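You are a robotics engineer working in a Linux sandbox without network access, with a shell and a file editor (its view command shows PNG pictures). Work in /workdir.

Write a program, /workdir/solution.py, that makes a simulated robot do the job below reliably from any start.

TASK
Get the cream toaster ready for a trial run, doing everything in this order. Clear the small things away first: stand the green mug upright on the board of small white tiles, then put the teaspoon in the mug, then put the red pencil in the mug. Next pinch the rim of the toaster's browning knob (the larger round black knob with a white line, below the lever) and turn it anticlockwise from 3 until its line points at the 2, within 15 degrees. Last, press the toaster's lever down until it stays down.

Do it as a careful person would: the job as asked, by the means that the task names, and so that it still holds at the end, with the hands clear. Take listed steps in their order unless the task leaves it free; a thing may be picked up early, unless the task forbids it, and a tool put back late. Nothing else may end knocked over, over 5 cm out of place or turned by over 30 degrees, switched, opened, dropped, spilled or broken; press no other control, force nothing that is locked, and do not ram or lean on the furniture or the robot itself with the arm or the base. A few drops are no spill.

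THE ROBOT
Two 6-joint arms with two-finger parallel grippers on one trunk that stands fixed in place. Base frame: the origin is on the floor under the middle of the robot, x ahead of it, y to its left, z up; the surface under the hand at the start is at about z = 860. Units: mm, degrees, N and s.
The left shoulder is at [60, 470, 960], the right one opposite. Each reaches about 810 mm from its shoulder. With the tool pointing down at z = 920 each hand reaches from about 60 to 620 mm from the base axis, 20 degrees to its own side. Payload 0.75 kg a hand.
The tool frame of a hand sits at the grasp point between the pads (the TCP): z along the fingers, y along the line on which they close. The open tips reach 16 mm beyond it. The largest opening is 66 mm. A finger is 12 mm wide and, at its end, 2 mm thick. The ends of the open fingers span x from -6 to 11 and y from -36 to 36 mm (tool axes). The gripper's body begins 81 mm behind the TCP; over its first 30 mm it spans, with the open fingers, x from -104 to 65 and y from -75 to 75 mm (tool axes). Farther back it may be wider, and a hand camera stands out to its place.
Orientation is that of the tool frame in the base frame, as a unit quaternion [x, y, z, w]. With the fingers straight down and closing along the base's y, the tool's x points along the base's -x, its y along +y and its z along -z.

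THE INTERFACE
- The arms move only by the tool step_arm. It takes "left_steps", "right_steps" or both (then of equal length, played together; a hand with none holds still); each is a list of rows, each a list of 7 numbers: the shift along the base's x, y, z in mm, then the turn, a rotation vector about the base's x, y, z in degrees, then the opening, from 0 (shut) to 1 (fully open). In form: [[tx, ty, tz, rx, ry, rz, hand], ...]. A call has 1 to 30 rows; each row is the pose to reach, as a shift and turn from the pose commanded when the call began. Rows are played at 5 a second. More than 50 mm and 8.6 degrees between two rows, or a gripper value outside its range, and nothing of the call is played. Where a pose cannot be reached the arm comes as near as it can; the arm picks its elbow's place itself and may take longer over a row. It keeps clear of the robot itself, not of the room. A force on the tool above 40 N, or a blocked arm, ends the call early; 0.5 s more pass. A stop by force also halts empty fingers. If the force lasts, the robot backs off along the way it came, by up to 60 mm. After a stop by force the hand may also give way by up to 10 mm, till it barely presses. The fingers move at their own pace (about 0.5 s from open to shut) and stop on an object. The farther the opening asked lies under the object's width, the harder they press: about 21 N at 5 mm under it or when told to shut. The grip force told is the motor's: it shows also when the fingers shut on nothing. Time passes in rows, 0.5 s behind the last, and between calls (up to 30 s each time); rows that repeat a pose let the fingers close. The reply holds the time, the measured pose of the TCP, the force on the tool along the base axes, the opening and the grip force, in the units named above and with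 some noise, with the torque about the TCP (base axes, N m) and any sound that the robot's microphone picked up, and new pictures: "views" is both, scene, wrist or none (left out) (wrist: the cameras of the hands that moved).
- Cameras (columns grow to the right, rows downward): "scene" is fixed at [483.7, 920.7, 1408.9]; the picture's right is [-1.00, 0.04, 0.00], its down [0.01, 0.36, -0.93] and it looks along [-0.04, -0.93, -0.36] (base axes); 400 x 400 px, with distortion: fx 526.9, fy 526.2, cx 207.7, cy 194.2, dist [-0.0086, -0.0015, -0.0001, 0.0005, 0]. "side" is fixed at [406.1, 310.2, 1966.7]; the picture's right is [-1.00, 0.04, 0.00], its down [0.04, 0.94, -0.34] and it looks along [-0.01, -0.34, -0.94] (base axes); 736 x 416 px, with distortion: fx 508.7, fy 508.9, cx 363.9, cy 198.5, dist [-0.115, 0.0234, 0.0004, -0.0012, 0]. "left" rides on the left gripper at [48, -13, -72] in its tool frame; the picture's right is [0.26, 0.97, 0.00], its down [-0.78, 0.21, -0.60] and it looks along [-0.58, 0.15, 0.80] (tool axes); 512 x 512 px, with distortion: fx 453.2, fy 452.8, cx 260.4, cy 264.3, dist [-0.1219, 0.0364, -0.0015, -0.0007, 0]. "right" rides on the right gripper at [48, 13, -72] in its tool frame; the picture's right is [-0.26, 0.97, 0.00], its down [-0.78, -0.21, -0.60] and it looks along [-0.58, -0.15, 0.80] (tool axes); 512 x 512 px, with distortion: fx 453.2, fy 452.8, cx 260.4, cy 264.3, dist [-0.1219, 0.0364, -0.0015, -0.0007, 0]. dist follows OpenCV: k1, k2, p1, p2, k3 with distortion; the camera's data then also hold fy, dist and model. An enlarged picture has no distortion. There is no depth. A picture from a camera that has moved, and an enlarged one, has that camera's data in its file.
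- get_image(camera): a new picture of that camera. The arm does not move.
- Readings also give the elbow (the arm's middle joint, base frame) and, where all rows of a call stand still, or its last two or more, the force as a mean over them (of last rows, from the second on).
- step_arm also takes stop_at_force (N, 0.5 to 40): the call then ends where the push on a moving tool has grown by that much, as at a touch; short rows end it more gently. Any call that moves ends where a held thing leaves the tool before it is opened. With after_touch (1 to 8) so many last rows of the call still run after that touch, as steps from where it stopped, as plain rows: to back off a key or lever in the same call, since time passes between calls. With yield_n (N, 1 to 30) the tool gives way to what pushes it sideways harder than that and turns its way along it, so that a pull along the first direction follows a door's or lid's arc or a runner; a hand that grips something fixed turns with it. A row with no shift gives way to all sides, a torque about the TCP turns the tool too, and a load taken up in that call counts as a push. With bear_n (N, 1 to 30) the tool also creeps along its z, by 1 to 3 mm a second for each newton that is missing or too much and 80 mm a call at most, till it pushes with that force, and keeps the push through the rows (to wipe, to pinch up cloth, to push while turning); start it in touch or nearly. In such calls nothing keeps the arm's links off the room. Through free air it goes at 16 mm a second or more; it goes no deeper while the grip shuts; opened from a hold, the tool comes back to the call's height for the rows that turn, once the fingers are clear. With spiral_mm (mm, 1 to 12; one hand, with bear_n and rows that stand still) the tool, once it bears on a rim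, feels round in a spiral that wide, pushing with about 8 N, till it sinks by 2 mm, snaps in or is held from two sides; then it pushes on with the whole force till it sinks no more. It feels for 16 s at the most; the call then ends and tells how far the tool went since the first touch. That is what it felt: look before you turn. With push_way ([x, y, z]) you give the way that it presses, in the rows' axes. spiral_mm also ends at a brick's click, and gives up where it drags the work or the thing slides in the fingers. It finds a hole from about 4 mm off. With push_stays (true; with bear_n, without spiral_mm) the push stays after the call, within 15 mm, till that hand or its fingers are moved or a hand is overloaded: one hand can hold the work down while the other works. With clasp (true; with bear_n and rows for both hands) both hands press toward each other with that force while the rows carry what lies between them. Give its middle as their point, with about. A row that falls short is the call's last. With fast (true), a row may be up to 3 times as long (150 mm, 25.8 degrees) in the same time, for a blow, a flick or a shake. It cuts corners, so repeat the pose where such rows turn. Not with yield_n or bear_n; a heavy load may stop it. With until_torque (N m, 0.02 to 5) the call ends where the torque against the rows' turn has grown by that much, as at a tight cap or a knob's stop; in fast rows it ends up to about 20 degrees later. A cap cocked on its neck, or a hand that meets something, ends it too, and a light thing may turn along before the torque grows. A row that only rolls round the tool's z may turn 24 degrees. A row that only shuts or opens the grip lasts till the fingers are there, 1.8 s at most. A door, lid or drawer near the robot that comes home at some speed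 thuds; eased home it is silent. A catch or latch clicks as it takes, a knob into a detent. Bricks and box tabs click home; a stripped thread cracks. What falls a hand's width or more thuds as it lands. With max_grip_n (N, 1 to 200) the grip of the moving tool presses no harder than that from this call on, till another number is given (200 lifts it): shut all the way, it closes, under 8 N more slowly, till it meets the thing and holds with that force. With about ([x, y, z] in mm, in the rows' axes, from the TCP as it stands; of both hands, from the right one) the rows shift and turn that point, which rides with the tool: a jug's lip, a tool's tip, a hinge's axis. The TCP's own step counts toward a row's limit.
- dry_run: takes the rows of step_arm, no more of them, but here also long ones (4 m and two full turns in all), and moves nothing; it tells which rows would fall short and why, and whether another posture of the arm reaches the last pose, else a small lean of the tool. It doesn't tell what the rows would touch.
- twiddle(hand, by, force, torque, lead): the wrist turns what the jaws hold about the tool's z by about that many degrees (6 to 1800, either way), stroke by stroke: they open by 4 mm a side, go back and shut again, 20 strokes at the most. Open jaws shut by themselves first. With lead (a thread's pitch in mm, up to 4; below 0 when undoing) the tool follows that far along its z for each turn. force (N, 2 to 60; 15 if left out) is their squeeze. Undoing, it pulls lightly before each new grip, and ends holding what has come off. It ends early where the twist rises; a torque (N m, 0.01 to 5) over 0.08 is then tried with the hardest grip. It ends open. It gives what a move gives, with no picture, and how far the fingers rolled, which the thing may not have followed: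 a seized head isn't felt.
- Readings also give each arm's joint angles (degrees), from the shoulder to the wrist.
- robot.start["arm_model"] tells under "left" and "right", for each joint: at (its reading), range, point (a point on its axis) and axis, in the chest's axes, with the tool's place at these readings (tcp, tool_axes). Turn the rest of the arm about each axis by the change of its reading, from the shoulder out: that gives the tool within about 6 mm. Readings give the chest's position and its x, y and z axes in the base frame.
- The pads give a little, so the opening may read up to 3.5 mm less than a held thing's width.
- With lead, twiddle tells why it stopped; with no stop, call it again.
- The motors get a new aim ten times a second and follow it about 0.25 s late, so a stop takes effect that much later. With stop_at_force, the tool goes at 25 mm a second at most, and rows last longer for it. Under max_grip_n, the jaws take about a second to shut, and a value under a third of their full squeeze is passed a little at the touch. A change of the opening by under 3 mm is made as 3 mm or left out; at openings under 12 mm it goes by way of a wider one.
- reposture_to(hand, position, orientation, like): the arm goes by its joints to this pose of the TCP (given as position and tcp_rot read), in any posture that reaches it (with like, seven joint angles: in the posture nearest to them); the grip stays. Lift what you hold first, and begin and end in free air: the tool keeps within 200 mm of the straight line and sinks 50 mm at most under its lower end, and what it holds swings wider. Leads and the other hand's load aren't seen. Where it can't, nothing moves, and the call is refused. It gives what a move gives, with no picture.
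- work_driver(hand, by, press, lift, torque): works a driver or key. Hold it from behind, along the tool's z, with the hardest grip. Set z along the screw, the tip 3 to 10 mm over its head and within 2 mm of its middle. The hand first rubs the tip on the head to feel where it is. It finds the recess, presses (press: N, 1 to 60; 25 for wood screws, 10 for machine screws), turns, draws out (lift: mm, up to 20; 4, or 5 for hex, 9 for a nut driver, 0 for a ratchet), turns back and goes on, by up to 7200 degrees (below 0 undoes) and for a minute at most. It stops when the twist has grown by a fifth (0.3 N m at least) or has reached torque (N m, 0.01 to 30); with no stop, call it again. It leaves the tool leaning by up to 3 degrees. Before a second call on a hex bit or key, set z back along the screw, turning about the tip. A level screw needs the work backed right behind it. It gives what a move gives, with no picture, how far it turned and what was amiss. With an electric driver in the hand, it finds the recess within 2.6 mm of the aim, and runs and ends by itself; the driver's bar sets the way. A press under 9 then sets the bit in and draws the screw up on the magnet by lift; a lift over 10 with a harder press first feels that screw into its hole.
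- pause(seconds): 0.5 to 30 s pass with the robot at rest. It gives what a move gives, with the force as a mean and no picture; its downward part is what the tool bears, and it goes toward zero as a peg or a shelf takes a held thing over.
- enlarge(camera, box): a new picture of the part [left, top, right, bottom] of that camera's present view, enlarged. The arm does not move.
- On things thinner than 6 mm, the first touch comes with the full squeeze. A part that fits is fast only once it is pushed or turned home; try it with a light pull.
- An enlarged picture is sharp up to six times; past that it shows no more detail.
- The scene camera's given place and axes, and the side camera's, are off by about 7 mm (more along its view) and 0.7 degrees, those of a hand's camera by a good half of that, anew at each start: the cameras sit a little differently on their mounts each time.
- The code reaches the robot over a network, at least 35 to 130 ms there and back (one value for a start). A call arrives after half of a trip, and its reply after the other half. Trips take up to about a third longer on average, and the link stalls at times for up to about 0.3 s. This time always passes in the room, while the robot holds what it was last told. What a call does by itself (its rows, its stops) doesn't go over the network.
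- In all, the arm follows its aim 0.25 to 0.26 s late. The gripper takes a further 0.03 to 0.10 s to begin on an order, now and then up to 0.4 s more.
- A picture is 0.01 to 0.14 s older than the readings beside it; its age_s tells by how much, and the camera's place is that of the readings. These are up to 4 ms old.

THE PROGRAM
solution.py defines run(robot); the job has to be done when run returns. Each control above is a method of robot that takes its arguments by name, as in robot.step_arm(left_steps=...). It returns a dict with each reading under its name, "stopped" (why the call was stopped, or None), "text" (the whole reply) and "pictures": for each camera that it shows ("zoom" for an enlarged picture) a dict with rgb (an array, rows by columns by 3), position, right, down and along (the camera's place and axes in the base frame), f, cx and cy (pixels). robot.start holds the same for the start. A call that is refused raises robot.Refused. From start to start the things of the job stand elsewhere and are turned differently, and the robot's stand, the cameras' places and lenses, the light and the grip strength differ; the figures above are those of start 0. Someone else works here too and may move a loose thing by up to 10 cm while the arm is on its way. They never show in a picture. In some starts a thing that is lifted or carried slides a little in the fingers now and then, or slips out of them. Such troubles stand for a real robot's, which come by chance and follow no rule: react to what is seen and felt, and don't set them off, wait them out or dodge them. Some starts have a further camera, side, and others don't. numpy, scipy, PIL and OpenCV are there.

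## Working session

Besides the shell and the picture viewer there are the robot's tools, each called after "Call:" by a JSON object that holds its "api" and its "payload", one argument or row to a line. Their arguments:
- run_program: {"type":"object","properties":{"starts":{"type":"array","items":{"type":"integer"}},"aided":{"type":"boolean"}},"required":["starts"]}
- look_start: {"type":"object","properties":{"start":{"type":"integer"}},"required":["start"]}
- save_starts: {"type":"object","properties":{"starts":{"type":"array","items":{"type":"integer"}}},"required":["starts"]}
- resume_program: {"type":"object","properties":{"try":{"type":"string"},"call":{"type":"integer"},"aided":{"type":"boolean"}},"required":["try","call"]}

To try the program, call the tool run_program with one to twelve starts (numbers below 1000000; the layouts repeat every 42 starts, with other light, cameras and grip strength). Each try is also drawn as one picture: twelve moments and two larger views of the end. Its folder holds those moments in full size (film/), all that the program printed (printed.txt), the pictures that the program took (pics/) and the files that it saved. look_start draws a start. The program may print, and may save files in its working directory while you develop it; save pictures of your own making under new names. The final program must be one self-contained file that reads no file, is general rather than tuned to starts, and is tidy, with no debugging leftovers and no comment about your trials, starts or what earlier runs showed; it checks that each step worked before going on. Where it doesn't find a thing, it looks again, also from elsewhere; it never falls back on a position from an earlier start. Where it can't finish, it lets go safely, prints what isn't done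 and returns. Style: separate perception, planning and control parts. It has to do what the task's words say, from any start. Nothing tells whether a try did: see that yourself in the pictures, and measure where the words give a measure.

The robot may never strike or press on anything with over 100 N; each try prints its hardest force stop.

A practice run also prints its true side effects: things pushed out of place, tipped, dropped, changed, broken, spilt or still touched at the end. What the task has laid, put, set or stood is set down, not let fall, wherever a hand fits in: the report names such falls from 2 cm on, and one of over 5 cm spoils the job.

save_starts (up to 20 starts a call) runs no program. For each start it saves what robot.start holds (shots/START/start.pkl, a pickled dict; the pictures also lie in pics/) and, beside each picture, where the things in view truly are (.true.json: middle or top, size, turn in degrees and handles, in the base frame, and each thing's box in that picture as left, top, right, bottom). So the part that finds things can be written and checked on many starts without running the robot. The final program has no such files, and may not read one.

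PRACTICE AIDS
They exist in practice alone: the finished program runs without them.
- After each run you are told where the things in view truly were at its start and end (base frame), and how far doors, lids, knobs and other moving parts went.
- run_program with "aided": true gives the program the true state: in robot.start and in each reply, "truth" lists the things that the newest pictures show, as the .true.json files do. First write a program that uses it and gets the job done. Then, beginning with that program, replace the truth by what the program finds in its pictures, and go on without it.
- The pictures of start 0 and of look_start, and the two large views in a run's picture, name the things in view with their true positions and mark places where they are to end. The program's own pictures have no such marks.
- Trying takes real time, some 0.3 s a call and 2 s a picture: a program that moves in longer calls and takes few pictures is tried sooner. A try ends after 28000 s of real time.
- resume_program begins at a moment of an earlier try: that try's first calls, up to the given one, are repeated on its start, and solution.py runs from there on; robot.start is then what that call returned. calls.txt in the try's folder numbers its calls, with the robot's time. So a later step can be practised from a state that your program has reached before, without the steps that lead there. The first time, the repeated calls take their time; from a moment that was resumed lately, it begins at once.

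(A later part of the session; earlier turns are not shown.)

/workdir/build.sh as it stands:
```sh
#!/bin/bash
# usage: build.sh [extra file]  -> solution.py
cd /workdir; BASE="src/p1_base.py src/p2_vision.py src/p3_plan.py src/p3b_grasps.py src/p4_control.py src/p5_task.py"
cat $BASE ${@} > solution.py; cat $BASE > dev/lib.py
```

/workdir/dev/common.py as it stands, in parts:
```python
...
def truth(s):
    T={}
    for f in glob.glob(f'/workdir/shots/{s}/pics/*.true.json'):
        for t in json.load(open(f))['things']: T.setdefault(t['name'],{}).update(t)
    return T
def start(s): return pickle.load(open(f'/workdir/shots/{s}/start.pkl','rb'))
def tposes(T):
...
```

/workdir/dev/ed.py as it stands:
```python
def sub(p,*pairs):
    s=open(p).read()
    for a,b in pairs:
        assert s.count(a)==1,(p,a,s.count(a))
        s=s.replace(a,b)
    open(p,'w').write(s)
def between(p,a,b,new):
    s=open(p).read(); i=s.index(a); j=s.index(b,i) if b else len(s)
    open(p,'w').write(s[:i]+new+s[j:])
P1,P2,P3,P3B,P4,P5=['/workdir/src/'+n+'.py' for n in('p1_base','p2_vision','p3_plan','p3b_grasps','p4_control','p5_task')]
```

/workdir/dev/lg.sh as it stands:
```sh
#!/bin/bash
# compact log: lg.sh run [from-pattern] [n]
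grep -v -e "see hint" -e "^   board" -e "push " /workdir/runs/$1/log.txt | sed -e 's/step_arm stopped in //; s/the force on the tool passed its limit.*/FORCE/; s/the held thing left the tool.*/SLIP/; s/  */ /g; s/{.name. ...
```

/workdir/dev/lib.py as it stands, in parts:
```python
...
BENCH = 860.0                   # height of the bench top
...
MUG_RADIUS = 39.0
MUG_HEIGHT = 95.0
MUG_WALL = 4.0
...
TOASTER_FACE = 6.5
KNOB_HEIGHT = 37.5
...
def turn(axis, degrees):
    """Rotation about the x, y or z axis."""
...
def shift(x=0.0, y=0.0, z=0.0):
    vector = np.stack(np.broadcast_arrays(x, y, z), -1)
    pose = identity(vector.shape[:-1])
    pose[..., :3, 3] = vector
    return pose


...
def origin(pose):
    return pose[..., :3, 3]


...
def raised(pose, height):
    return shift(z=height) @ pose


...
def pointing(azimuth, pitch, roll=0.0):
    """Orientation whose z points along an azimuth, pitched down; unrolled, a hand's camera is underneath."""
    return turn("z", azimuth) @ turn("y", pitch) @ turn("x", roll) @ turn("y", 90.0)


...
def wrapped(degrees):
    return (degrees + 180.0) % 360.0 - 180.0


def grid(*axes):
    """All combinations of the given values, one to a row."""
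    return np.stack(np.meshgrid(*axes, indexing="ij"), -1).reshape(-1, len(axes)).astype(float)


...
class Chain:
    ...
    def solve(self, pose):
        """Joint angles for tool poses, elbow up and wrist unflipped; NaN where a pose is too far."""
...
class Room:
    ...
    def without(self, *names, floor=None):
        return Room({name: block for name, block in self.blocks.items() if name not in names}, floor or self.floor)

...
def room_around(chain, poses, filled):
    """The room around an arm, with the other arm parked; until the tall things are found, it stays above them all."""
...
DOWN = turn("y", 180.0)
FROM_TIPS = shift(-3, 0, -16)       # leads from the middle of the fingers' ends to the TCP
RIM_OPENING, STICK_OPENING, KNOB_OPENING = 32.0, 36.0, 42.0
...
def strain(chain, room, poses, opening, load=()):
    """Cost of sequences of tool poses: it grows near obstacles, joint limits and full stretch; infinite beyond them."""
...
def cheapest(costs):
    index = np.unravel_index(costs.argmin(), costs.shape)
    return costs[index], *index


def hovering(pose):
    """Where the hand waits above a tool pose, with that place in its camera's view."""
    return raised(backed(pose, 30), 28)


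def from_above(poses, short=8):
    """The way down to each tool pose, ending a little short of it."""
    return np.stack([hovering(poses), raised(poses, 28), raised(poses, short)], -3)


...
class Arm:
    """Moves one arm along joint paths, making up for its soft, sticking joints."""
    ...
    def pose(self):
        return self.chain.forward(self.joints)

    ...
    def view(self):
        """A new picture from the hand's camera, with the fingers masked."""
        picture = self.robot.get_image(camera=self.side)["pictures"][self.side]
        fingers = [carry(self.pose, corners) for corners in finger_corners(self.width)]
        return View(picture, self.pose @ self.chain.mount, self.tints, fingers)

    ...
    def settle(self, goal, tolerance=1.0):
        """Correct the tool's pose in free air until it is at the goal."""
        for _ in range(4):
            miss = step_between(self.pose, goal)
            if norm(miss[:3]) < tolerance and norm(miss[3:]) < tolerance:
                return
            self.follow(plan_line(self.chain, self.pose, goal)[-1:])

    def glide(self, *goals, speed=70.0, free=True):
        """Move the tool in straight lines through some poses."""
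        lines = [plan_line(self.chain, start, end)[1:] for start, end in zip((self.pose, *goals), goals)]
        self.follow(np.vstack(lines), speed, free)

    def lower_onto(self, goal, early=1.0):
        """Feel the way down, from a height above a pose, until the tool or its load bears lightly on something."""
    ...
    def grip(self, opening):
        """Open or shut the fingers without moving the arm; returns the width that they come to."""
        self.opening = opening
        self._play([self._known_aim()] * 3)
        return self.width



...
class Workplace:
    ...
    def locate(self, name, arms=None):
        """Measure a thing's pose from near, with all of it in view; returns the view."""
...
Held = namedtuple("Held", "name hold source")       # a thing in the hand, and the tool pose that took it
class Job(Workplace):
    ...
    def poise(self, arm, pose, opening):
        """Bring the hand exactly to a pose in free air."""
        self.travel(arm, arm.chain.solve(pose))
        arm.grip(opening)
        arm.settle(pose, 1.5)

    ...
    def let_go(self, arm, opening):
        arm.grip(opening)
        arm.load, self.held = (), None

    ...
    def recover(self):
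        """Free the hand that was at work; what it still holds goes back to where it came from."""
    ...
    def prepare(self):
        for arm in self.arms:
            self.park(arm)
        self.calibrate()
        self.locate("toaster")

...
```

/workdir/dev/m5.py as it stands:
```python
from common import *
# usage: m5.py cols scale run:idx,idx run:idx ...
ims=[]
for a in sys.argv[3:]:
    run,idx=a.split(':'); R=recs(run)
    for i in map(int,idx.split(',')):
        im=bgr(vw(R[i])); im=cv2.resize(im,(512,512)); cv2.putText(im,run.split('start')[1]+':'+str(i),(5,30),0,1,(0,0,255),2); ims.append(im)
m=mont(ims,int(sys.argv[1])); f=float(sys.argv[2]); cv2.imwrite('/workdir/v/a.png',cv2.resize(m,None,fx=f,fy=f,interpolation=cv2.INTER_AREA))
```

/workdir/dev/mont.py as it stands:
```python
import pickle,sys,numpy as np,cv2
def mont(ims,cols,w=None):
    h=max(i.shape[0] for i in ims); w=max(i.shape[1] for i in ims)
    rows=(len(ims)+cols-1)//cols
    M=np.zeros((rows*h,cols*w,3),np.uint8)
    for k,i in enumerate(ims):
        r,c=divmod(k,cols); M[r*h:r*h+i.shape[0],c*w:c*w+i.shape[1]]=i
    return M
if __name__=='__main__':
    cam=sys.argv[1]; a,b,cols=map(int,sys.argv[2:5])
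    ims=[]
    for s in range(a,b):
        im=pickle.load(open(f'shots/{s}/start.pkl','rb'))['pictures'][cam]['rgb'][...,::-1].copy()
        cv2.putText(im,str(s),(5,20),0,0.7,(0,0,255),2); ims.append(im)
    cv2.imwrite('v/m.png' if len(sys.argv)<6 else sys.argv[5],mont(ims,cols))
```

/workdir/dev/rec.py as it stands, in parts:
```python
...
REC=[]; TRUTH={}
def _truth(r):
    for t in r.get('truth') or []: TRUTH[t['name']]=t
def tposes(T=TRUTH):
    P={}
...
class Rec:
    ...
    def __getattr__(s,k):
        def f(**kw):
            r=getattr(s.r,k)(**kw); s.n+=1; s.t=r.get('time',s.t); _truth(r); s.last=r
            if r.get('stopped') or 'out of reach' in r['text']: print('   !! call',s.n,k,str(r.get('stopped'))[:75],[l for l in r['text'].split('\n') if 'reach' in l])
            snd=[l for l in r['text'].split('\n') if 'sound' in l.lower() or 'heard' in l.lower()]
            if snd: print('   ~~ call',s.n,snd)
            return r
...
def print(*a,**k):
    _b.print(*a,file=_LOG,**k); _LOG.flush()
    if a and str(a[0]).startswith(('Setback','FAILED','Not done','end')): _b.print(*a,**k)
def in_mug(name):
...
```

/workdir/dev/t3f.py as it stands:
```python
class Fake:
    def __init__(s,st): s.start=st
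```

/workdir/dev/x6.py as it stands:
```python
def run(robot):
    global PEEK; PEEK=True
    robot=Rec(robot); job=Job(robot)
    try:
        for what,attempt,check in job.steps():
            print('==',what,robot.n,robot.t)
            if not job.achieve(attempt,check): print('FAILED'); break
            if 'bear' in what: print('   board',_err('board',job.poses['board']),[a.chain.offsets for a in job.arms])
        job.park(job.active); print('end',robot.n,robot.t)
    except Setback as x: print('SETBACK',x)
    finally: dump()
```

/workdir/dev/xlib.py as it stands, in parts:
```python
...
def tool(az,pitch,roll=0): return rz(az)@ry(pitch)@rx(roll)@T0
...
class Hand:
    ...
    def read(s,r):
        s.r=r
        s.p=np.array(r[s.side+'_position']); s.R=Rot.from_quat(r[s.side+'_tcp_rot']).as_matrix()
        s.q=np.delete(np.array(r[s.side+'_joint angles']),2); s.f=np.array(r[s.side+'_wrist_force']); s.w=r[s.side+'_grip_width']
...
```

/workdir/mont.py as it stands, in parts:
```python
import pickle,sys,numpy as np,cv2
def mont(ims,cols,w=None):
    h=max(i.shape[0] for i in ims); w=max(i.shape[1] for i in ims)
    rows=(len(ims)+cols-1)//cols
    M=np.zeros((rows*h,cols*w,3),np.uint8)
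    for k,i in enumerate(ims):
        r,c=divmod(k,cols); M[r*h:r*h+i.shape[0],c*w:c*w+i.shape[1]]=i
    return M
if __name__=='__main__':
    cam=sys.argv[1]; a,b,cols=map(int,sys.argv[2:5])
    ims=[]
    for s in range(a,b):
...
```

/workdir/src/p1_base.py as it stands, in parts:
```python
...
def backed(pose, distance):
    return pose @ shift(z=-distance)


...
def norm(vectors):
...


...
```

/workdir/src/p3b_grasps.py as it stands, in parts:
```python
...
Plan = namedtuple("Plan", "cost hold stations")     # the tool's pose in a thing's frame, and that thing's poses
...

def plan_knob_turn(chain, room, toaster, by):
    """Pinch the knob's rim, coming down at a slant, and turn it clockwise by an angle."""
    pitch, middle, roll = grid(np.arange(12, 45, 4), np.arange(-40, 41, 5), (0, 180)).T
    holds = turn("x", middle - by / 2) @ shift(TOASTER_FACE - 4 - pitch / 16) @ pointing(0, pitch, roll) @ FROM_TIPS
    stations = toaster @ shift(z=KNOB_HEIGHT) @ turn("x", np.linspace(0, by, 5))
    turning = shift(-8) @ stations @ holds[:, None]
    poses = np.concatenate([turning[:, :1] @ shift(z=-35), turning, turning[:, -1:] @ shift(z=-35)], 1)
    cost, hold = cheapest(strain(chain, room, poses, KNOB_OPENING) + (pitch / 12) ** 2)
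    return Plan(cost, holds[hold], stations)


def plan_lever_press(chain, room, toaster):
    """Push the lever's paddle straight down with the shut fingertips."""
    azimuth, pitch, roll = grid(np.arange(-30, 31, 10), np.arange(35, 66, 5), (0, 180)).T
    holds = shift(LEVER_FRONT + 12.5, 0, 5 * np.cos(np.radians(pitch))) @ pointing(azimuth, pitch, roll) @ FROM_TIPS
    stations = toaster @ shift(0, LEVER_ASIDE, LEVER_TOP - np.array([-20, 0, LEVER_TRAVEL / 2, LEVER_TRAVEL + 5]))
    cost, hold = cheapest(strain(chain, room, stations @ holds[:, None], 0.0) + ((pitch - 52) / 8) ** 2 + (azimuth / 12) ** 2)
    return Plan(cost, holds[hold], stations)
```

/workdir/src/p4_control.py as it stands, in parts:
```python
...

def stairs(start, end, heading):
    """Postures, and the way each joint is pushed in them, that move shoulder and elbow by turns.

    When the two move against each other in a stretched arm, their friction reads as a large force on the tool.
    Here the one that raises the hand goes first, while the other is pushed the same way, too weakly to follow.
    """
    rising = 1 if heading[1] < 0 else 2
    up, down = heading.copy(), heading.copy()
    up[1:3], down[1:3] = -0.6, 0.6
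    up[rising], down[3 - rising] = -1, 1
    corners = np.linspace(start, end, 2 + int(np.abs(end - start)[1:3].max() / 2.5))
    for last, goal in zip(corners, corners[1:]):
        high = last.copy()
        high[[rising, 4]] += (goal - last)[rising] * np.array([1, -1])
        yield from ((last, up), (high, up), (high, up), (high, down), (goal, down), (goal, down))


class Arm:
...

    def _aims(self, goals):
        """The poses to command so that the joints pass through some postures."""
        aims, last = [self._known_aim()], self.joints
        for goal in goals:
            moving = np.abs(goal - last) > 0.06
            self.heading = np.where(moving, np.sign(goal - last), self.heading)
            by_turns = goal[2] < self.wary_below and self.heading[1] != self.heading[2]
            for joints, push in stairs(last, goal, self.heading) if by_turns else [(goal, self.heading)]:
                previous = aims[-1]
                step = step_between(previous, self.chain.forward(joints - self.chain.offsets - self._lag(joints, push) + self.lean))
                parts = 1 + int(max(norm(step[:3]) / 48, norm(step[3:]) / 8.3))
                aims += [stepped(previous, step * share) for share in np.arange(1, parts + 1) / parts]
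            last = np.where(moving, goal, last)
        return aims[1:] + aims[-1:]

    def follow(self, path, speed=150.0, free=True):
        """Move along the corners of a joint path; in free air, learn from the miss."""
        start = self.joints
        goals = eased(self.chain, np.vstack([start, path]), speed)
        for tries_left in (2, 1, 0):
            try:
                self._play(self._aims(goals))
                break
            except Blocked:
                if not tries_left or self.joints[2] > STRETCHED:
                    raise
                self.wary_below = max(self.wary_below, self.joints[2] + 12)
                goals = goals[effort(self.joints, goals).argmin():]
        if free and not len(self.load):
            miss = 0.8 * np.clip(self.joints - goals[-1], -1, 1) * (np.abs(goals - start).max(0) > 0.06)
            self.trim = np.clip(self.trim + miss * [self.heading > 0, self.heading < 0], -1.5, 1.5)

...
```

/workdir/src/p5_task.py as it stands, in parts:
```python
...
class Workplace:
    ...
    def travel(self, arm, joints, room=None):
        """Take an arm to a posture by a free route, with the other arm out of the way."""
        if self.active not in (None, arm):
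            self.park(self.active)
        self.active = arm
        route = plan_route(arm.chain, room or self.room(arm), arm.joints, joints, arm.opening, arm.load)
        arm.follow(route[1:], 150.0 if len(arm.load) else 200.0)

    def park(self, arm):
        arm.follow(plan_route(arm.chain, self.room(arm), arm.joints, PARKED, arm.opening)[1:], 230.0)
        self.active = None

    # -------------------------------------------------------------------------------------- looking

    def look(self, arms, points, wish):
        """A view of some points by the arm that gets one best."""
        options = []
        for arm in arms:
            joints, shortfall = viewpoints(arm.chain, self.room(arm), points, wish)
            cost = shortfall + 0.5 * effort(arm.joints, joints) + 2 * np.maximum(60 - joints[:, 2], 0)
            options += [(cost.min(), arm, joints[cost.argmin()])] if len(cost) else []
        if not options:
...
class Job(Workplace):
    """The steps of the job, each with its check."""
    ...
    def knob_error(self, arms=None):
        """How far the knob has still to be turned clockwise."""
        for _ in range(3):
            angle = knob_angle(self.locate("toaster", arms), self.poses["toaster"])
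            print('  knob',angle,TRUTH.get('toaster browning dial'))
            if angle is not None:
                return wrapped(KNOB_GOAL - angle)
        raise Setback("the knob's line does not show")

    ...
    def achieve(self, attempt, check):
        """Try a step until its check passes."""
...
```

```bash
cd /workdir/dev; cat > t22.py <<'E'
from common import *
from t3f import Fake
def plan(chain, room, toaster, by, P, M):
    pitch, middle, roll = grid(P, M, (0, 180)).T
    holds = turn("x", middle - by / 2) @ shift(TOASTER_FACE - 4 - pitch / 16) @ pointing(0, pitch, roll) @ FROM_TIPS
    stations = toaster @ shift(z=KNOB_HEIGHT) @ turn("x", np.linspace(0, by, 5))
    turning = shift(-8) @ stations @ holds[:, None]
    poses = np.concatenate([turning[:, :1] @ shift(z=-35), turning, turning[:, -1:] @ shift(z=-35)], 1)
    cost, h = cheapest(strain(chain, room, poses, KNOB_OPENING) + (pitch / 12) ** 2)
    q=chain.solve(stations@holds[h])
    return '%.0f p%d m%d r%d q2 %.0f q3 %.0f'%(cost,pitch[h],middle[h],roll[h],q[:,1].max(),q[:,2].min())
for s in (5,23,9):
    st=start(s); P=tposes(truth(s)); C=[Arm(Fake(st),k).chain for k in('left','right')]; P['mug']=P['board']; print(s,origin(P['toaster']))
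    for c in C:
        room=room_around(c,P,60).without('knobs','lever',floor=BENCH)
        print('  ',' | '.join(plan(c,room,P['toaster'],by,np.arange(12,pm,2),np.arange(-80,81,4)) for by,pm in((-50,45),(-50,57),(-25,45))))
E
python t22.py
```

```text
5 [601.5   4.  860. ]
   86 p22 m-12 r0 q2 66 q3 33 | 86 p22 m-12 r0 q2 66 q3 33 | 30 p22 m-20 r0 q2 57 q3 50
   125 p24 m16 r0 q2 68 q3 28 | 125 p24 m16 r0 q2 68 q3 28 | 32 p26 m24 r0 q2 57 q3 48
23 [602. -25. 860.]
   inf p12 m-80 r0 q2 65 q3 53 | inf p12 m-80 r0 q2 65 q3 53 | 45 p32 m-32 r0 q2 59 q3 42
   43 p24 m12 r0 q2 60 q3 44 | 43 p24 m12 r0 q2 60 q3 44 | 28 p22 m20 r0 q2 53 q3 59
9 [591.  20. 860.]
   41 p26 m-12 r0 q2 60 q3 43 | 41 p26 m-12 r0 q2 60 q3 43 | 28 p22 m-20 r0 q2 52 q3 60
   inf p12 m-80 r0 q2 nan q3 nan | inf p12 m-80 r0 q2 nan q3 nan | 36 p28 m28 r0 q2 57 q3 47
```

```bash
cd /workdir/dev && python - <<'E'
from ed import *
between(P3B,'def plan_knob_turn(','def plan_lever_press(','''def plan_knob_stroke(chain, room, toaster, by):
    """Pinch the knob's rim, coming down at a slant, and turn it clockwise by an angle."""
    pitch, middle, roll = grid(np.arange(12, 45, 2), np.arange(-40, 41, 4), (0, 180)).T
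    holds = turn("x", middle - by / 2) @ shift(TOASTER_FACE - 4 - pitch / 16) @ pointing(0, pitch, roll) @ FROM_TIPS
    stations = toaster @ shift(z=KNOB_HEIGHT) @ turn("x", np.linspace(0, by, 5))
    turning = shift(-8) @ stations @ holds[:, None]
    poses = np.concatenate([backed(turning[:, :1], 35), turning, backed(turning[:, -1:], 35)], 1)
    cost, hold = cheapest(strain(chain, room, poses, KNOB_OPENING) + (pitch / 12) ** 2)
    return Plan(cost, holds[hold], stations)


def plan_knob_turn(chain, room, toaster, by):
    """The whole turn in one stroke or, where that is a stretch, its first half."""
    whole, half = (plan_knob_stroke(chain, room, toaster, share * by) for share in (1, 0.5))
    return whole if whole.cost < half.cost + 10 else half._replace(cost=half.cost + 10)


''')
sub(P4,('def stairs(start, end, heading):','def stairs(start, end, heading, rise):'),('.max() / 2.5))','.max() / rise))'),
('def _aims(self, goals):','def _aims(self, goals, free):'),('stairs(last, goal, self.heading) if','stairs(last, goal, self.heading, 2.5 if free else 0.8) if'),('self._aims(goals))','self._aims(goals, free))'))
open(P5,'a').write('''

def run(robot):
    job = Job(robot)
    steps = job.steps()
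    while steps and job.achieve(*steps[0][1:]):
        steps.pop(0)
    with suppress(Setback):
        job.clear_hands()
    print("Not done: " + "; ".join(step[0] for step in steps) + "." if steps else "The toaster is ready.")
''')
sub(P5,('''    # -------------------------------------------------------------------------------------- looking
''','''    def clear_hands(self):
        if self.active is not None:
            self.park(self.active)

    # -------------------------------------------------------------------------------------- looking
'''),('''        if self.active not in (None, arm):
            self.park(self.active)
''','''        if self.active is not arm:
            self.clear_hands()
'''))
s=open('rec.py').read()
s=s.replace('''def _truth(r):
    for t in r.get('truth') or []: TRUTH[t['name']]=t
''','''JOB=[]; FREE={}
def _truth(r,n=0):
    held=JOB[0].held.name if JOB and JOB[0].held else None
    if held: FREE[held]=n
    for t in r.get('truth') or []:
        o=TRUTH.get(t['name']); k={'teaspoon':'spoon'}.get(t['name'],t['name'])
        if o and 'centre' in o and 'centre' in t and o['n']>FREE.get(k,-9)+1 and k!='toaster lever' and norm(np.array(t['centre'])-o['centre'])>6:
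            print('   MOVED',k,o['centre'],t['centre'],'calls',o['n'],n,'tilt',t.get('tilt'),'hands',r.get('left_position'),r.get('right_position'))
        TRUTH[t['name']]=dict(t,n=n)
''').replace("_truth(r); s.last=r","_truth(r,s.n); s.last=r")
s=s.replace("            snd=[","            if 'left the tool' in str(r.get('stopped')): print('   SLIP',JOB[0].held and JOB[0].held.name,r.get(JOB[0].active.side+'_position'),[(k,t['centre'],t.get('tilt')) for k,t in TRUTH.items() if k in('mug','teaspoon','pencil') and t['n']==s.n])\n            snd=[")
s=s.replace("if a and str(a[0]).startswith(('Setback','FAILED','Not done','end')): _b.print(*a,**k)","if a and str(a[0]).startswith(('FAILED','Not done','end')): _b.print(*a,**k)")
open('rec.py','w').write(s)
s=open('x6.py').read().replace("job=Job(robot)\n","job=Job(robot); JOB.append(job)\n").replace("job.park(job.active)","job.clear_hands()")
open('x6.py','w').write(s)
sub(P5,("print('  knob',angle,TRUTH.get('toaster browning dial'))","print('  knob',angle)"))
E
cd ..; cat > final.sh <<'E'
#!/bin/bash
# the program without development lines -> solution.py
cd /workdir; cat src/p1_base.py src/p2_vision.py src/p3_plan.py src/p3b_grasps.py src/p4_control.py src/p5_task.py | grep -v -E "^\s*(report\(|peek\(|print\(')" > solution.py; python -c "import solution"; rm -rf __pycache__; wc -l solution.py
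E
chmod +x final.sh; cat > dev/sum.sh <<'E'
#!/bin/bash
# events of runs: sum.sh 017
for d in /workdir/runs/$1_start*; do echo "## $(basename $d)"; grep -e "!!" -e MOVED -e SLIP -e Setback -e FAILED -e "^end" -e SETBACK -e "inside" -e "peek down" -e "knob [0-9N]" -e "peek carried" $d/log.txt | sed -e 's/step_arm stopped in //; s/the force on the tool passed its limit.*/FORCE/; s/the held thing left the tool.*/SLIP/; s/  */ /g; s/ F \[[^]]*\]//; s/peek //; s/\.0\b//g' | cut -c1-170 | tr '\n' ';'; echo; done
E
chmod +x dev/sum.sh; ./build.sh dev/rec.py dev/x6.py; python -c "import ast;ast.parse(open('solution.py').read())"
```

```text
(no output)
```

Call:
{"api": "run_program", "payload": {
  "starts": [5,38,23,2,7,35],
  "aided": true
}}

```text
start 5: the program ran to its end; ended at 443 s after 228 calls; force stops 0; side effects: none; picture: runs/017_start5/film.png
truly, at the start (base frame, mm): mug middle [752.0, 201.0, 907.0], turned -81.0 degrees; tile sample board middle [433.0, 341.0, 871.0], turned -96.0 degrees; teaspoon middle [436.0, 68.0, 867.0], turned 20.0 degrees; pencil middle [448.0, -98.0, 864.0], turned 15.0 degrees; toaster lever middle [711.0, 34.0, 986.0], slid to -0.0 (shut 0.0, open 76.0); marked panel middle [470.0, 624.0, 875.0], turned -90.0 degrees
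truly, at the end (base frame, mm): mug middle [462.0, 354.0, 930.0], turned 6.0 degrees; tile sample board middle [433.0, 341.0, 871.0], turned -97.0 degrees; teaspoon middle [446.0, 327.0, 956.0], turned 91.0 degrees; pencil middle [451.0, 335.0, 961.0], turned -71.0 degrees; toaster browning dial middle [601.0, 5.0, 898.0], turned to 50.3 degrees (shut 0.0, open 250.0); toaster lever middle [711.0, 34.0, 911.0], slid to 75.4 (shut 0.0, open 76.0); marked panel middle [470.0, 624.0, 875.0], turned -90.0 degrees
truly, parts that move: toaster lever slides from 0 (shut) to 76 (open) mm: -0 at the start, -0 to 75.7 on the way, 75.4 at the end; vacuum lifter plunger slides from 0 (shut) to 20 (open) mm: -0 at the start, -0 to -0 on the way, -0 at the end; toaster browning dial turns from 0 (shut) to 250 (open) degrees: 100 at the start, 50.3 to 100 on the way, 50.3 at the end; toaster cancel button slides from 0 (shut) to 2 (open) mm: -0 at the start, -0 to -0 on the way, -0 at the end; vacuum release button slides from 0 (shut) to 4 (open) mm: -0 at the start, -0 to -0 on the way, -0 at the end
end 228 443.0

start 38: the program ran to its end; ended at 342 s after 172 calls; force stops 0; side effects: none; picture: runs/017_start38/film.png
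truly, at the start (base frame, mm): mug middle [666.0, -76.0, 907.0], turned 82.0 degrees; tile sample board middle [411.0, 83.0, 871.0], turned 165.0 degrees; teaspoon middle [487.0, -143.0, 867.0], turned 104.0 degrees; pencil middle [456.0, -327.0, 864.0], turned -121.0 degrees; toaster browning dial middle [551.0, -277.0, 898.0], turned to 100.0 degrees (shut 0.0, open 250.0); toaster lever middle [661.0, -247.0, 986.0], slid to -0.0 (shut 0.0, open 76.0); marked panel middle [420.0, 343.0, 875.0], turned -90.0 degrees; MDF panel middle [420.0, 633.0, 875.0], turned -90.0 degrees; toaster cancel button middle [555.0, -217.0, 898.0], slid to -0.0 (shut 0.0, open 2.0); sanding block middle [620.0, 440.0, 875.0], turned -90.0 degrees
truly, at the end (base frame, mm): mug middle [413.0, 107.0, 930.0], turned 96.0 degrees; tile sample board middle [411.0, 83.0, 871.0], turned 165.0 degrees; teaspoon middle [421.0, 113.0, 955.0], turned -106.0 degrees; pencil middle [401.0, 74.0, 962.0], turned -153.0 degrees; toaster browning dial middle [552.0, -276.0, 898.0], turned to 50.0 degrees (shut 0.0, open 250.0); toaster lever middle [661.0, -247.0, 911.0], slid to 75.4 (shut 0.0, open 76.0); MDF panel middle [420.0, 633.0, 875.0], turned -90.0 degrees; marked panel middle [420.0, 343.0, 875.0], turned -90.0 degrees
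truly, parts that move: toaster browning dial turns from 0 (shut) to 250 (open) degrees: 100 at the start, 48.1 to 100.2 on the way, 50 at the end; toaster lever slides from 0 (shut) to 76 (open) mm: -0 at the start, -0 to 76 on the way, 75.4 at the end; toaster cancel button slides from 0 (shut) to 2 (open) mm: -0 at the start, -0 to -0 on the way, -0 at the end; vacuum lifter plunger slides from 0 (shut) to 20 (open) mm: -0 at the start, -0 to -0 on the way, -0 at the end; vacuum release button slides from 0 (shut) to 4 (open) mm: -0 at the start, -0 to -0 on the way, -0 at the end
end 172 342.3

start 23: the program ran to its end; ended at 424 s after 204 calls; force stops 1, the hardest at 40 N; side effects: none; picture: runs/017_start23/film.png
truly, at the start (base frame, mm): mug middle [737.0, 170.0, 907.0], turned 10.0 degrees; tile sample board middle [470.0, 305.0, 871.0], turned -90.0 degrees; teaspoon middle [395.0, 102.0, 867.0], turned 91.0 degrees; pencil middle [475.0, -206.0, 864.0], turned 22.0 degrees; toaster browning dial middle [602.0, -25.0, 898.0], turned to 100.0 degrees (shut 0.0, open 250.0); toaster lever middle [711.0, 5.0, 986.0], slid to -0.0 (shut 0.0, open 76.0); marked panel middle [470.0, 595.0, 875.0], turned -90.0 degrees; MDF panel middle [470.0, 885.0, 875.0], turned -90.0 degrees
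truly, at the end (base frame, mm): mug middle [487.0, 292.0, 930.0], turned -25.0 degrees; tile sample board middle [470.0, 305.0, 871.0], turned -90.0 degrees; teaspoon middle [488.0, 318.0, 956.0], turned -128.0 degrees; pencil middle [483.0, 285.0, 961.0], turned -47.0 degrees; toaster browning dial middle [602.0, -24.0, 898.0], turned to 50.2 degrees (shut 0.0, open 250.0); toaster lever middle [711.0, 5.0, 911.0], slid to 75.4 (shut 0.0, open 76.0); marked panel middle [470.0, 595.0, 875.0], turned -90.0 degrees
truly, parts that move: toaster browning dial turns from 0 (shut) to 250 (open) degrees: 100 at the start, 50.2 to 100 on the way, 50.2 at the end; toaster lever slides from 0 (shut) to 76 (open) mm: -0 at the start, -0 to 75.5 on the way, 75.4 at the end; toaster cancel button slides from 0 (shut) to 2 (open) mm: -0 at the start, -0 to -0 on the way, -0 at the end; vacuum lifter plunger slides from 0 (shut) to 20 (open) mm: -0 at the start, -0 to -0 on the way, -0 at the end; vacuum release button slides from 0 (shut) to 4 (open) mm: -0 at the start, -0 to -0 on the way, -0 at the end
end 204 423.9

start 2: the program ran to its end; ended at 439 s after 209 calls; force stops 0; side effects: none; picture: runs/017_start2/film.png
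truly, at the start (base frame, mm): mug middle [677.0, 162.0, 907.0], turned 0.0 degrees; tile sample board middle [425.0, 310.0, 871.0], turned 172.0 degrees; teaspoon middle [528.0, -63.0, 867.0], turned 103.0 degrees; pencil middle [411.0, -128.0, 864.0], turned 35.0 degrees; toaster browning dial middle [602.0, -60.0, 898.0], turned to 100.0 degrees (shut 0.0, open 250.0); toaster lever middle [711.0, -30.0, 986.0], slid to -0.0 (shut 0.0, open 76.0); marked panel middle [470.0, 560.0, 875.0], turned -90.0 degrees; MDF panel middle [470.0, 850.0, 875.0], turned -90.0 degrees
truly, at the end (base frame, mm): mug middle [431.0, 289.0, 930.0], turned -64.0 degrees; tile sample board middle [425.0, 310.0, 871.0], turned 172.0 degrees; teaspoon middle [418.0, 320.0, 949.0], turned -111.0 degrees; pencil middle [446.0, 320.0, 969.0], turned 34.0 degrees; toaster browning dial middle [601.0, -61.0, 898.0], turned to 49.5 degrees (shut 0.0, open 250.0); toaster lever middle [711.0, -30.0, 911.0], slid to 75.4 (shut 0.0, open 76.0); marked panel middle [470.0, 560.0, 875.0], turned -90.0 degrees
truly, parts that move: toaster browning dial turns from 0 (shut) to 250 (open) degrees: 100 at the start, 49.3 to 100 on the way, 49.5 at the end; toaster lever slides from 0 (shut) to 76 (open) mm: -0 at the start, -0 to 76 on the way, 75.4 at the end; toaster cancel button slides from 0 (shut) to 2 (open) mm: -0 at the start, -0 to -0 on the way, -0 at the end; vacuum lifter plunger slides from 0 (shut) to 20 (open) mm: -0 at the start, -0 to -0 on the way, -0 at the end; vacuum release button slides from 0 (shut) to 4 (open) mm: -0 at the start, -0 to -0 on the way, -0 at the end
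end 209 438.8

start 7: the program ran to its end; ended at 424 s after 209 calls; force stops 0; side effects: none; picture: runs/017_start7/film.png
truly, at the start (base frame, mm): mug middle [672.0, 126.0, 907.0], turned -83.0 degrees; tile sample board middle [430.0, 264.0, 871.0], turned 8.0 degrees; teaspoon middle [517.0, 38.0, 867.0], turned 66.0 degrees; pencil middle [469.0, -91.0, 864.0], turned 7.0 degrees; toaster browning dial middle [602.0, -79.0, 898.0], turned to 100.0 degrees (shut 0.0, open 250.0); toaster lever middle [711.0, -49.0, 986.0], slid to -0.0 (shut 0.0, open 76.0)
truly, at the end (base frame, mm): mug middle [458.0, 272.0, 930.0], turned -6.0 degrees; tile sample board middle [430.0, 264.0, 871.0], turned 8.0 degrees; teaspoon middle [451.0, 293.0, 955.0], turned -112.0 degrees; pencil middle [458.0, 280.0, 961.0], turned 21.0 degrees; toaster browning dial middle [602.0, -78.0, 898.0], turned to 49.7 degrees (shut 0.0, open 250.0); toaster lever middle [711.0, -49.0, 911.0], slid to 75.4 (shut 0.0, open 76.0); marked panel middle [470.0, 541.0, 875.0], turned -90.0 degrees
truly, parts that move: toaster browning dial turns from 0 (shut) to 250 (open) degrees: 100 at the start, 49.5 to 100 on the way, 49.7 at the end; toaster lever slides from 0 (shut) to 76 (open) mm: -0 at the start, -0 to 76 on the way, 75.4 at the end; toaster cancel button slides from 0 (shut) to 2 (open) mm: -0 at the start, -0 to -0 on the way, -0 at the end; vacuum lifter plunger slides from 0 (shut) to 20 (open) mm: -0 at the start, -0 to -0 on the way, -0 at the end; vacuum release button slides from 0 (shut) to 4 (open) mm: -0 at the start, -0 to -0 on the way, -0 at the end
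end 209 424.4

start 35: the program ran to its end; ended at 400 s after 213 calls; force stops 0; side effects: none; picture: runs/017_start35/film.png
truly, at the start (base frame, mm): mug middle [612.0, 143.0, 907.0], turned -3.0 degrees; tile sample board middle [389.0, 266.0, 871.0], turned 25.0 degrees; teaspoon middle [346.0, 4.0, 867.0], turned -40.0 degrees; pencil middle [476.0, -38.0, 864.0], turned 72.0 degrees; toaster browning dial middle [514.0, -80.0, 898.0], turned to 100.0 degrees (shut 0.0, open 250.0); toaster lever middle [624.0, -50.0, 986.0], slid to -0.0 (shut 0.0, open 76.0); marked panel middle [383.0, 540.0, 875.0], turned -90.0 degrees; MDF panel middle [383.0, 830.0, 875.0], turned -90.0 degrees; toaster cancel button middle [518.0, -20.0, 898.0], slid to -0.0 (shut 0.0, open 2.0)
truly, at the end (base frame, mm): mug middle [401.0, 251.0, 930.0], turned -47.0 degrees; tile sample board middle [389.0, 266.0, 871.0], turned 25.0 degrees; teaspoon middle [383.0, 242.0, 955.0], turned 67.0 degrees; pencil middle [408.0, 266.0, 961.0], turned 2.0 degrees; toaster browning dial middle [515.0, -80.0, 898.0], turned to 49.5 degrees (shut 0.0, open 250.0); toaster lever middle [624.0, -50.0, 911.0], slid to 75.4 (shut 0.0, open 76.0); marked panel middle [383.0, 540.0, 875.0], turned -90.0 degrees
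truly, parts that move: toaster browning dial turns from 0 (shut) to 250 (open) degrees: 100 at the start, 49.3 to 100 on the way, 49.5 at the end; toaster lever slides from 0 (shut) to 76 (open) mm: -0 at the start, -0 to 76 on the way, 75.4 at the end; toaster cancel button slides from 0 (shut) to 2 (open) mm: -0 at the start, -0 to -0 on the way, -0 at the end; vacuum lifter plunger slides from 0 (shut) to 20 (open) mm: -0 at the start, -0 to -0 on the way, -0 at the end; vacuum release button slides from 0 (shut) to 4 (open) mm: -0 at the start, -0 to -0 on the way, -0 at the end
end 213 400.0
```

```bash
cd /workdir; dev/sum.sh 017
```

```text
## 017_start2
 carried v15 w 8.4 inhand [ 4.7 6.4 -1.4] z [910, 1014] tilt 5; down v17 w 8.4 inhand [ 4.3 5.9 -1. ] z [881, 986] tilt 5; inside v28 w 1.5 inhand [-0.7 -1.2 -9.5] z [890, 1030] tilt 99; inside spoon 0.63 True; MOVED spoon [433, 310, 949] [418, 320, 949] calls 151 152 tilt 107 hands [422.4, 307, 1037.4] [247.9, -604.3, 1182.5]; inside v41 w 6 inhand [-5.3 -3.4 -1.4] z [889, 1061] tilt 85; inside pencil 1 True; knob 100; knob 50;end 209 438.8;
## 017_start23
 !! call 30 row 11 (right hand): FORCE; MOVED mug [737, 170, 907] [753, 168, 936] calls 47 48 tilt 35 hands [677.8, 157, 940.4] [253.6, -605.7, 1188.9]; carried v16 w 5.1 inhand [-2.2 7.7 6.4] z [900, 1004] tilt 4; down v18 w 5 inhand [-1.2 5.8 4. ] z [882, 980] tilt 1; inside v29 w 8 inhand [-2. -6.3 -0.8] z [889, 1029] tilt 81; inside spoon 0.99 True; MOVED spoon [490, 309, 953] [486, 319, 956] calls 144 145 tilt 75 hands [463.9, 295, 1030.2] [253.3, -605, 1187.4]; inside v43 w 5.5 inhand [-8.1 2. -2.5] z [889, 1062] tilt 85; inside pencil 1 True; knob 98; knob 48;end 204 423.9;
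## 017_start35
 MOVED mug [612, 143, 907] [542, 88, 907] calls 40 41 tilt 0 hands [552.7, 143, 999.2] [251.3, -606.5, 1184.5];Setback: the mug is no longer where it was.; carried v21 w 5.3 inhand [-1.8 10.4 3.7] z [903, 1006] tilt 4; down v23 w 5.6 inhand [-1.6 8.4 3. ] z [882, 979] tilt 1; inside v33 w 7.8 inhand [-2.2 5.9 -3.6] z [891, 1031] tilt 80; inside spoon 0.99 True; MOVED spoon [393, 244, 953] [383, 242, 955] calls 155 156 tilt 76 hands [393.1, 257.4, 1051.4] [252.9, -606.7, 1185.5]; inside v44 w 6.2 inhand [-6.8 -6.4 -1.4] z [891, 1063] tilt 86; inside pencil 1 True; knob 100; knob 50;end 213 400;
## 017_start38
 MOVED mug [666, -76, 907] [685, -76, 915] calls 36 37 tilt 31 hands [251.2, 602, 1187.4] [630.6, -73.5, 942.2]; carried v15 w 4.9 inhand [2. 5.6 6.6] z [894, 1007] tilt 8; down v17 w 4.7 inhand [2.2 0.7 2.6] z [882, 978] tilt 0; inside v28 w 7.5 inhand [ 0.7 0.6 -3.2] z [894, 1034] tilt 90; inside spoon 1 True; MOVED spoon [410, 113, 955] [420, 113, 955] calls 116 117 tilt 73 hands [250.8, 601.5, 1188.3] [408.2, 79.9, 1035.8]; inside v35 w 6 inhand [-3.4 4. -0.2] z [893, 1065] tilt 91; inside pencil 0.35 True; inside pencil 1 True; knob 102; knob 48;end 172 342.3;
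## 017_start5
 MOVED mug [752, 201, 907] [708, 207, 907] calls 39 40 tilt 0 hands [699.2, 259.4, 999.8] [245.9, -610.9, 1185.6];Setback: the mug is no longer where it was.; MOVED mug [708, 207, 907] [738, 208, 910] calls 62 63 tilt 4 hands [719.3, 262.8, 971.1] [245.1, -610.5, 1186.2]; MOVED grout sponge [670, 334, 876] [661, 347, 876] calls 64 65 tilt None hands [404.7, 369.2, 1000.3] [244.7, -610.1, 1186]; carried v19 w 3.4 inhand [-0.4 1.7 27.1] z [886, 994] tilt 6; down v21 w 3.4 inhand [-1.6 -2.6 23.2] z [882, 978] tilt 0; inside v30 w 8.1 inhand [ 2.5 -3.2 5.3] z [890, 1031] tilt 93; inside spoon 0.83 True; inside v43 w 5.5 inhand [ 0.6 -2.1 3. ] z [891, 1063] tilt 85; inside pencil 1 True; knob 104; knob 74; knob 72; knob 50;end 228 443;
## 017_start7
 MOVED mug [672, 126, 907] [687, 123, 909] calls 41 42 tilt 2 hands [678.6, 170, 957.9] [247.7, -593.4, 1180.6]; carried v15 w 5.3 inhand [ 4.7 -5. 15.8] z [903, 1003] tilt 3; down v17 w 5.3 inhand [ 5. -4.1 13.9] z [882, 982] tilt 2; inside v28 w 7.8 inhand [-1.4 -1.5 -0.9] z [892, 1033] tilt 92; inside spoon 0.85 True; MOVED spoon [463, 280, 955] [451, 293, 955] calls 150 151 tilt 82 hands [436, 264.4, 1043] [248.2, -594.8, 1178.7]; inside v39 w 5.6 inhand [-5.2 -0.8 -0.7] z [889, 1061] tilt 85; inside pencil 1 True; knob 98; knob 48;end 209 424.4;
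```

```bash
cd /workdir; dev/lg.sh 017_start5 "Setback" 12; sed -n '55,68p' runs/017_start5/calls.txt | tr '\n' ';'; dev/lg.sh 017_start7 "== standing" 9;  sed -n '36,46p' runs/017_start7/calls.txt | tr '\n' ';'; cd dev; python m5.py 4 0.7 017_start5:17,18 017_start7:13,14
```

```text
Setback: the mug is no longer where it was.
 see mug v15l 0.80 d297 el74 [-3.7 3. 0. 0.8]
 see mug v16l 0.84 d308 el70 [-4.4 1.5 0. 2.7]
 plan carry the mug left 52 tilt 48 lean 0 [ 22. 42. 58. -25. 36. 34.]
 see rim mug v17l 0.96 d185 el56 [-1.9 3.9 0. 2.7]
 MOVED mug [708.0, 207.0, 907.0] [738.0, 208.0, 910.0] calls 62 63 tilt 4 hands [719.3, 262.8, 971.1] [245.1, -610.5, 1186.2]
 width 3.4
 peek gripped v18 w 3.4 F [ 0. -1. 0.] inhand [-7.1 -2.2 26.3] z [859.0, 962.0] tilt 4
 MOVED grout sponge [670.0, 334.0, 876.0] [661.0, 347.0, 876.0] calls 64 65 tilt None hands [404.7, 369.2, 1000.3] [244.7, -610.1, 1186.0]
 peek carried v19 w 3.4 F [14. -9. -4.] inhand [-0.4 1.7 27.1] z [886.0, 994.0] tilt 6
 see confirm board v20s 0.35 d1699 el27 [-89.5 50.3 0. -23.9]
 f(16.0,1.4,15.4) f(12.0,1.4,14.1)
55 142.2 s step_arm;56 143.2 s step_arm;57 143.3 s get_image;58 145.7 s step_arm;59 146.7 s step_arm;60 147.6 s step_arm;61 148.6 s step_arm;62 149.6 s step_arm;63 150.9 s step_arm;64 150.9 s get_image;65 156.7 s step_arm;66 156.8 s get_image;67 156.9 s get_image;68 158.6 s step_arm;== standing the mug on the tile board 29 76.9
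 see mug v12l 0.87 d298 el65 [ 2.7 -0.7 0. 1. ]
 plan carry the mug left 57 tilt 48 lean 0 [ 30. 44. 56. -28. 38. -141.]
 see rim mug v13l 0.91 d229 el75 [ 3.9 -0.2 0. 1. ]
 MOVED mug [672.0, 126.0, 907.0] [687.0, 123.0, 909.0] calls 41 42 tilt 2 hands [678.6, 170.0, 957.9] [247.7, -593.4, 1180.6]
 width 5.9
 peek gripped v14 w 5.9 F [ 6. -4. -5.] inhand [ 3.2 -0.2 10.4] z [859.0, 959.0] tilt 2
 peek carried v15 w 5.3 F [ 12. -12. -4.] inhand [ 4.7 -5. 15.8] z [903.0, 1003.0] tilt 3
 see confirm board v16s 0.54 d808 el43 [-75.1 -10.8 0. -0.9]
36 101.5 s get_image;37 104.0 s step_arm;38 105.1 s step_arm;39 106.1 s step_arm;40 107.2 s step_arm;41 108.3 s step_arm;42 109.7 s step_arm;43 109.8 s get_image;44 115.4 s step_arm;45 115.5 s get_image;46 115.7 s get_image;
```

View /workdir/v/a.png

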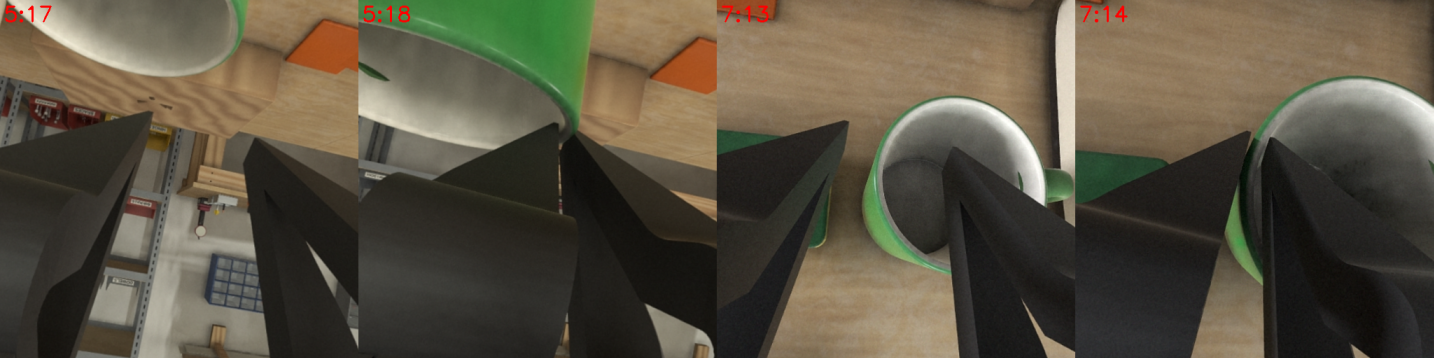

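```bash
cd /workdir; cat > dev/x8.py <<'E'
def run(robot):
    robot=Rec(robot); job=Job(robot); JOB.append(job); job.prepare(); arm=job.arms[0]
    for tilt,depth,ahead in [(t*sg,d,a) for t,d,a in ((48,14,18),(48,8,12),(48,11,8),(48,11,22),(36,15,10),(36,11,10)) for sg in (1,-1)]:
      try:
        job.locate('mug',[arm]); mug=job.poses['mug']; room=job.room(arm).without('mug')
        around,side=grid(np.arange(45,316,5),(-90,90)).T
        on_wall = turn("z", around) @ shift(MUG_RADIUS - MUG_WALL / 2 - (tilt / 28) ** 2, 0, MUG_HEIGHT)
        holds = on_wall @ turn("z", side) @ DOWN @ shift(np.sign(tilt)*ahead, 0, depth) @ turn("y", tilt) @ FROM_TIPS
        cost,h=cheapest(strain(arm.chain,room,from_above(mug@holds,0),RIM_OPENING))
        if not np.isfinite(cost): print('T',tilt,'unreachable'); continue
        pick=mug@holds[h]; job.poise(arm,hovering(pick),RIM_OPENING); arm.view()
        arm.glide(raised(pick,28),pick,speed=50.); arm.settle(pick,1.5)
        t0=dict(TRUTH['mug']); w=arm.grip(0.); job.held=Held('mug',holds[h],pick); t1=dict(TRUTH['mug'])
        arm.glide(raised(pick,40),free=False); arm.view(); t2=dict(TRUTH['mug'])
        print('T',tilt,depth,ahead,'w',w,arm.width,'pinch move',np.array(t1['centre'])-t0['centre'],'yaw',wrapped(t1['yaw']-t0['yaw']),'| lifted: centre dz',t2['centre'][2]-t0['centre'][2]-(arm.pose[2,3]-pick[2,3]).round(),'foot',t2['foot_top_z'][0]-860-(arm.pose[2,3]-pick[2,3]).round(),'tilt',t2['tilt'])
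        back=shift(*(np.array([590,150,0])-origin(mug)*(1,1,0)))@pick
        arm.glide(raised(back,30)); arm.lower_onto(back,16.); job.let_go(arm,RIM_OPENING); arm.glide(raised(back,28),hovering(back))
      except Setback as x: print('T',tilt,x); job.recover()
    print('end')
E
./build.sh dev/rec.py dev/x8.py
```

```text
(no output)
```

Call:
{"api": "run_program", "payload": {
  "starts": [18],
  "aided": true
}}

```text
start 18: the program ran to its end; ended at 474 s after 282 calls; force stops 0; side effects: none; picture: runs/018_start18/film.png
truly, at the start (base frame, mm): mug middle [613.0, 148.0, 907.0], turned -1.0 degrees; tile sample board middle [380.0, 250.0, 871.0], turned -90.0 degrees; teaspoon middle [344.0, -4.0, 867.0], turned -91.0 degrees; pencil middle [455.0, -239.0, 864.0], turned 76.0 degrees; toaster browning dial middle [511.0, -80.0, 898.0], turned to 100.0 degrees (shut 0.0, open 250.0); toaster lever middle [621.0, -50.0, 986.0], slid to -0.0 (shut 0.0, open 76.0); toaster cancel button middle [515.0, -20.0, 898.0], slid to -0.0 (shut 0.0, open 2.0)
truly, at the end (base frame, mm): mug middle [609.0, 146.0, 907.0], turned -22.0 degrees; tile sample board middle [380.0, 250.0, 871.0], turned -90.0 degrees; teaspoon middle [344.0, -4.0, 867.0], turned -91.0 degrees; pencil middle [455.0, -239.0, 864.0], turned 76.0 degrees; toaster browning dial middle [511.0, -80.0, 898.0], turned to 100.0 degrees (shut 0.0, open 250.0); toaster lever middle [621.0, -50.0, 986.0], slid to -0.0 (shut 0.0, open 76.0); grout sponge middle [580.0, 250.0, 876.0]; toaster middle [652.0, -50.0, 955.0], turned -90.0 degrees; plastic spreader middle [740.0, 347.0, 868.0], turned -90.0 degrees; dented board middle [830.0, 150.0, 882.0], turned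 -90.0 degrees; sanding block middle [620.0, 540.0, 875.0], turned -90.0 degrees; marked panel middle [380.0, 540.0, 875.0], turned -90.0 degrees; vacuum lifter plunger middle [762.0, -200.0, 914.0], slid to -0.0 (shut 0.0, open 20.0)
truly, parts that move: toaster browning dial turns from 0 (shut) to 250 (open) degrees: 100 at the start, 100 to 100 on the way, 100 at the end; toaster lever slides from 0 (shut) to 76 (open) mm: -0 at the start, -0 to -0 on the way, -0 at the end; toaster cancel button slides from 0 (shut) to 2 (open) mm: -0 at the start, -0 to -0 on the way, -0 at the end; vacuum lifter plunger slides from 0 (shut) to 20 (open) mm: -0 at the start, -0 to -0 on the way, -0 at the end; vacuum release button slides from 0 (shut) to 4 (open) mm: -0 at the start, -0 to -0 on the way, -0 at the end
end
```

```bash
cd /workdir; grep -e "^T" -e SLIP runs/018_start18/log.txt | cut -c1-170
```

```text
   SLIP mug [562.4, 134.8, 990.3] [('mug', [606.0, 117.0, 907.0], 0), ('teaspoon', [344.0, -4.0, 867.0], 0), ('pencil', [455.0, -239.0, 864.0], 0)]
T 48 the left arm reports: stopped in row 5 (left hand): the held thing left the tool; the commanded pose is now the measured one
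T -48 14 18 w 6.9 6.7 pinch move [  2. -10.   1.] yaw -10.0 | lifted: centre dz -1.0 foot -3.0 tilt 2
T 48 8 12 w 6.4 6.4 pinch move [3. 1. 1.] yaw 3.0 | lifted: centre dz 0.0 foot -3.0 tilt 2
T -48 8 12 w 5.3 5.3 pinch move [  0. -12.   1.] yaw -13.0 | lifted: centre dz -3.0 foot -6.0 tilt 2
T 48 11 8 w 6.2 5.3 pinch move [-2. -6.  4.] yaw -5.0 | lifted: centre dz 0.0 foot -6.0 tilt 5
T -48 11 8 w 6.0 5.5 pinch move [ 1. -3.  1.] yaw 0.0 | lifted: centre dz 0.0 foot -3.0 tilt 2
T 48 11 22 w 6.2 6.2 pinch move [18.  8.  3.] yaw 20.0 | lifted: centre dz -4.0 foot -8.0 tilt 4
T -48 11 22 w 5.3 5.3 pinch move [13. -3.  2.] yaw -17.0 | lifted: centre dz 1.0 foot 0.0 tilt 1
T 36 15 10 w 6.4 6.4 pinch move [1. 0. 1.] yaw 1.0 | lifted: centre dz -2.0 foot -5.0 tilt 2
T -36 15 10 w 5.3 5.1 pinch move [7. 4. 1.] yaw 8.0 | lifted: centre dz -3.0 foot -7.0 tilt 3
T 36 11 10 w 6.2 6.0 pinch move [ 0. -4.  1.] yaw -4.0 | lifted: centre dz 0.0 foot -4.0 tilt 3
T -36 11 10 w 5.3 5.3 pinch move [8. 1. 1.] yaw 11.0 | lifted: centre dz -1.0 foot -5.0 tilt 3
```

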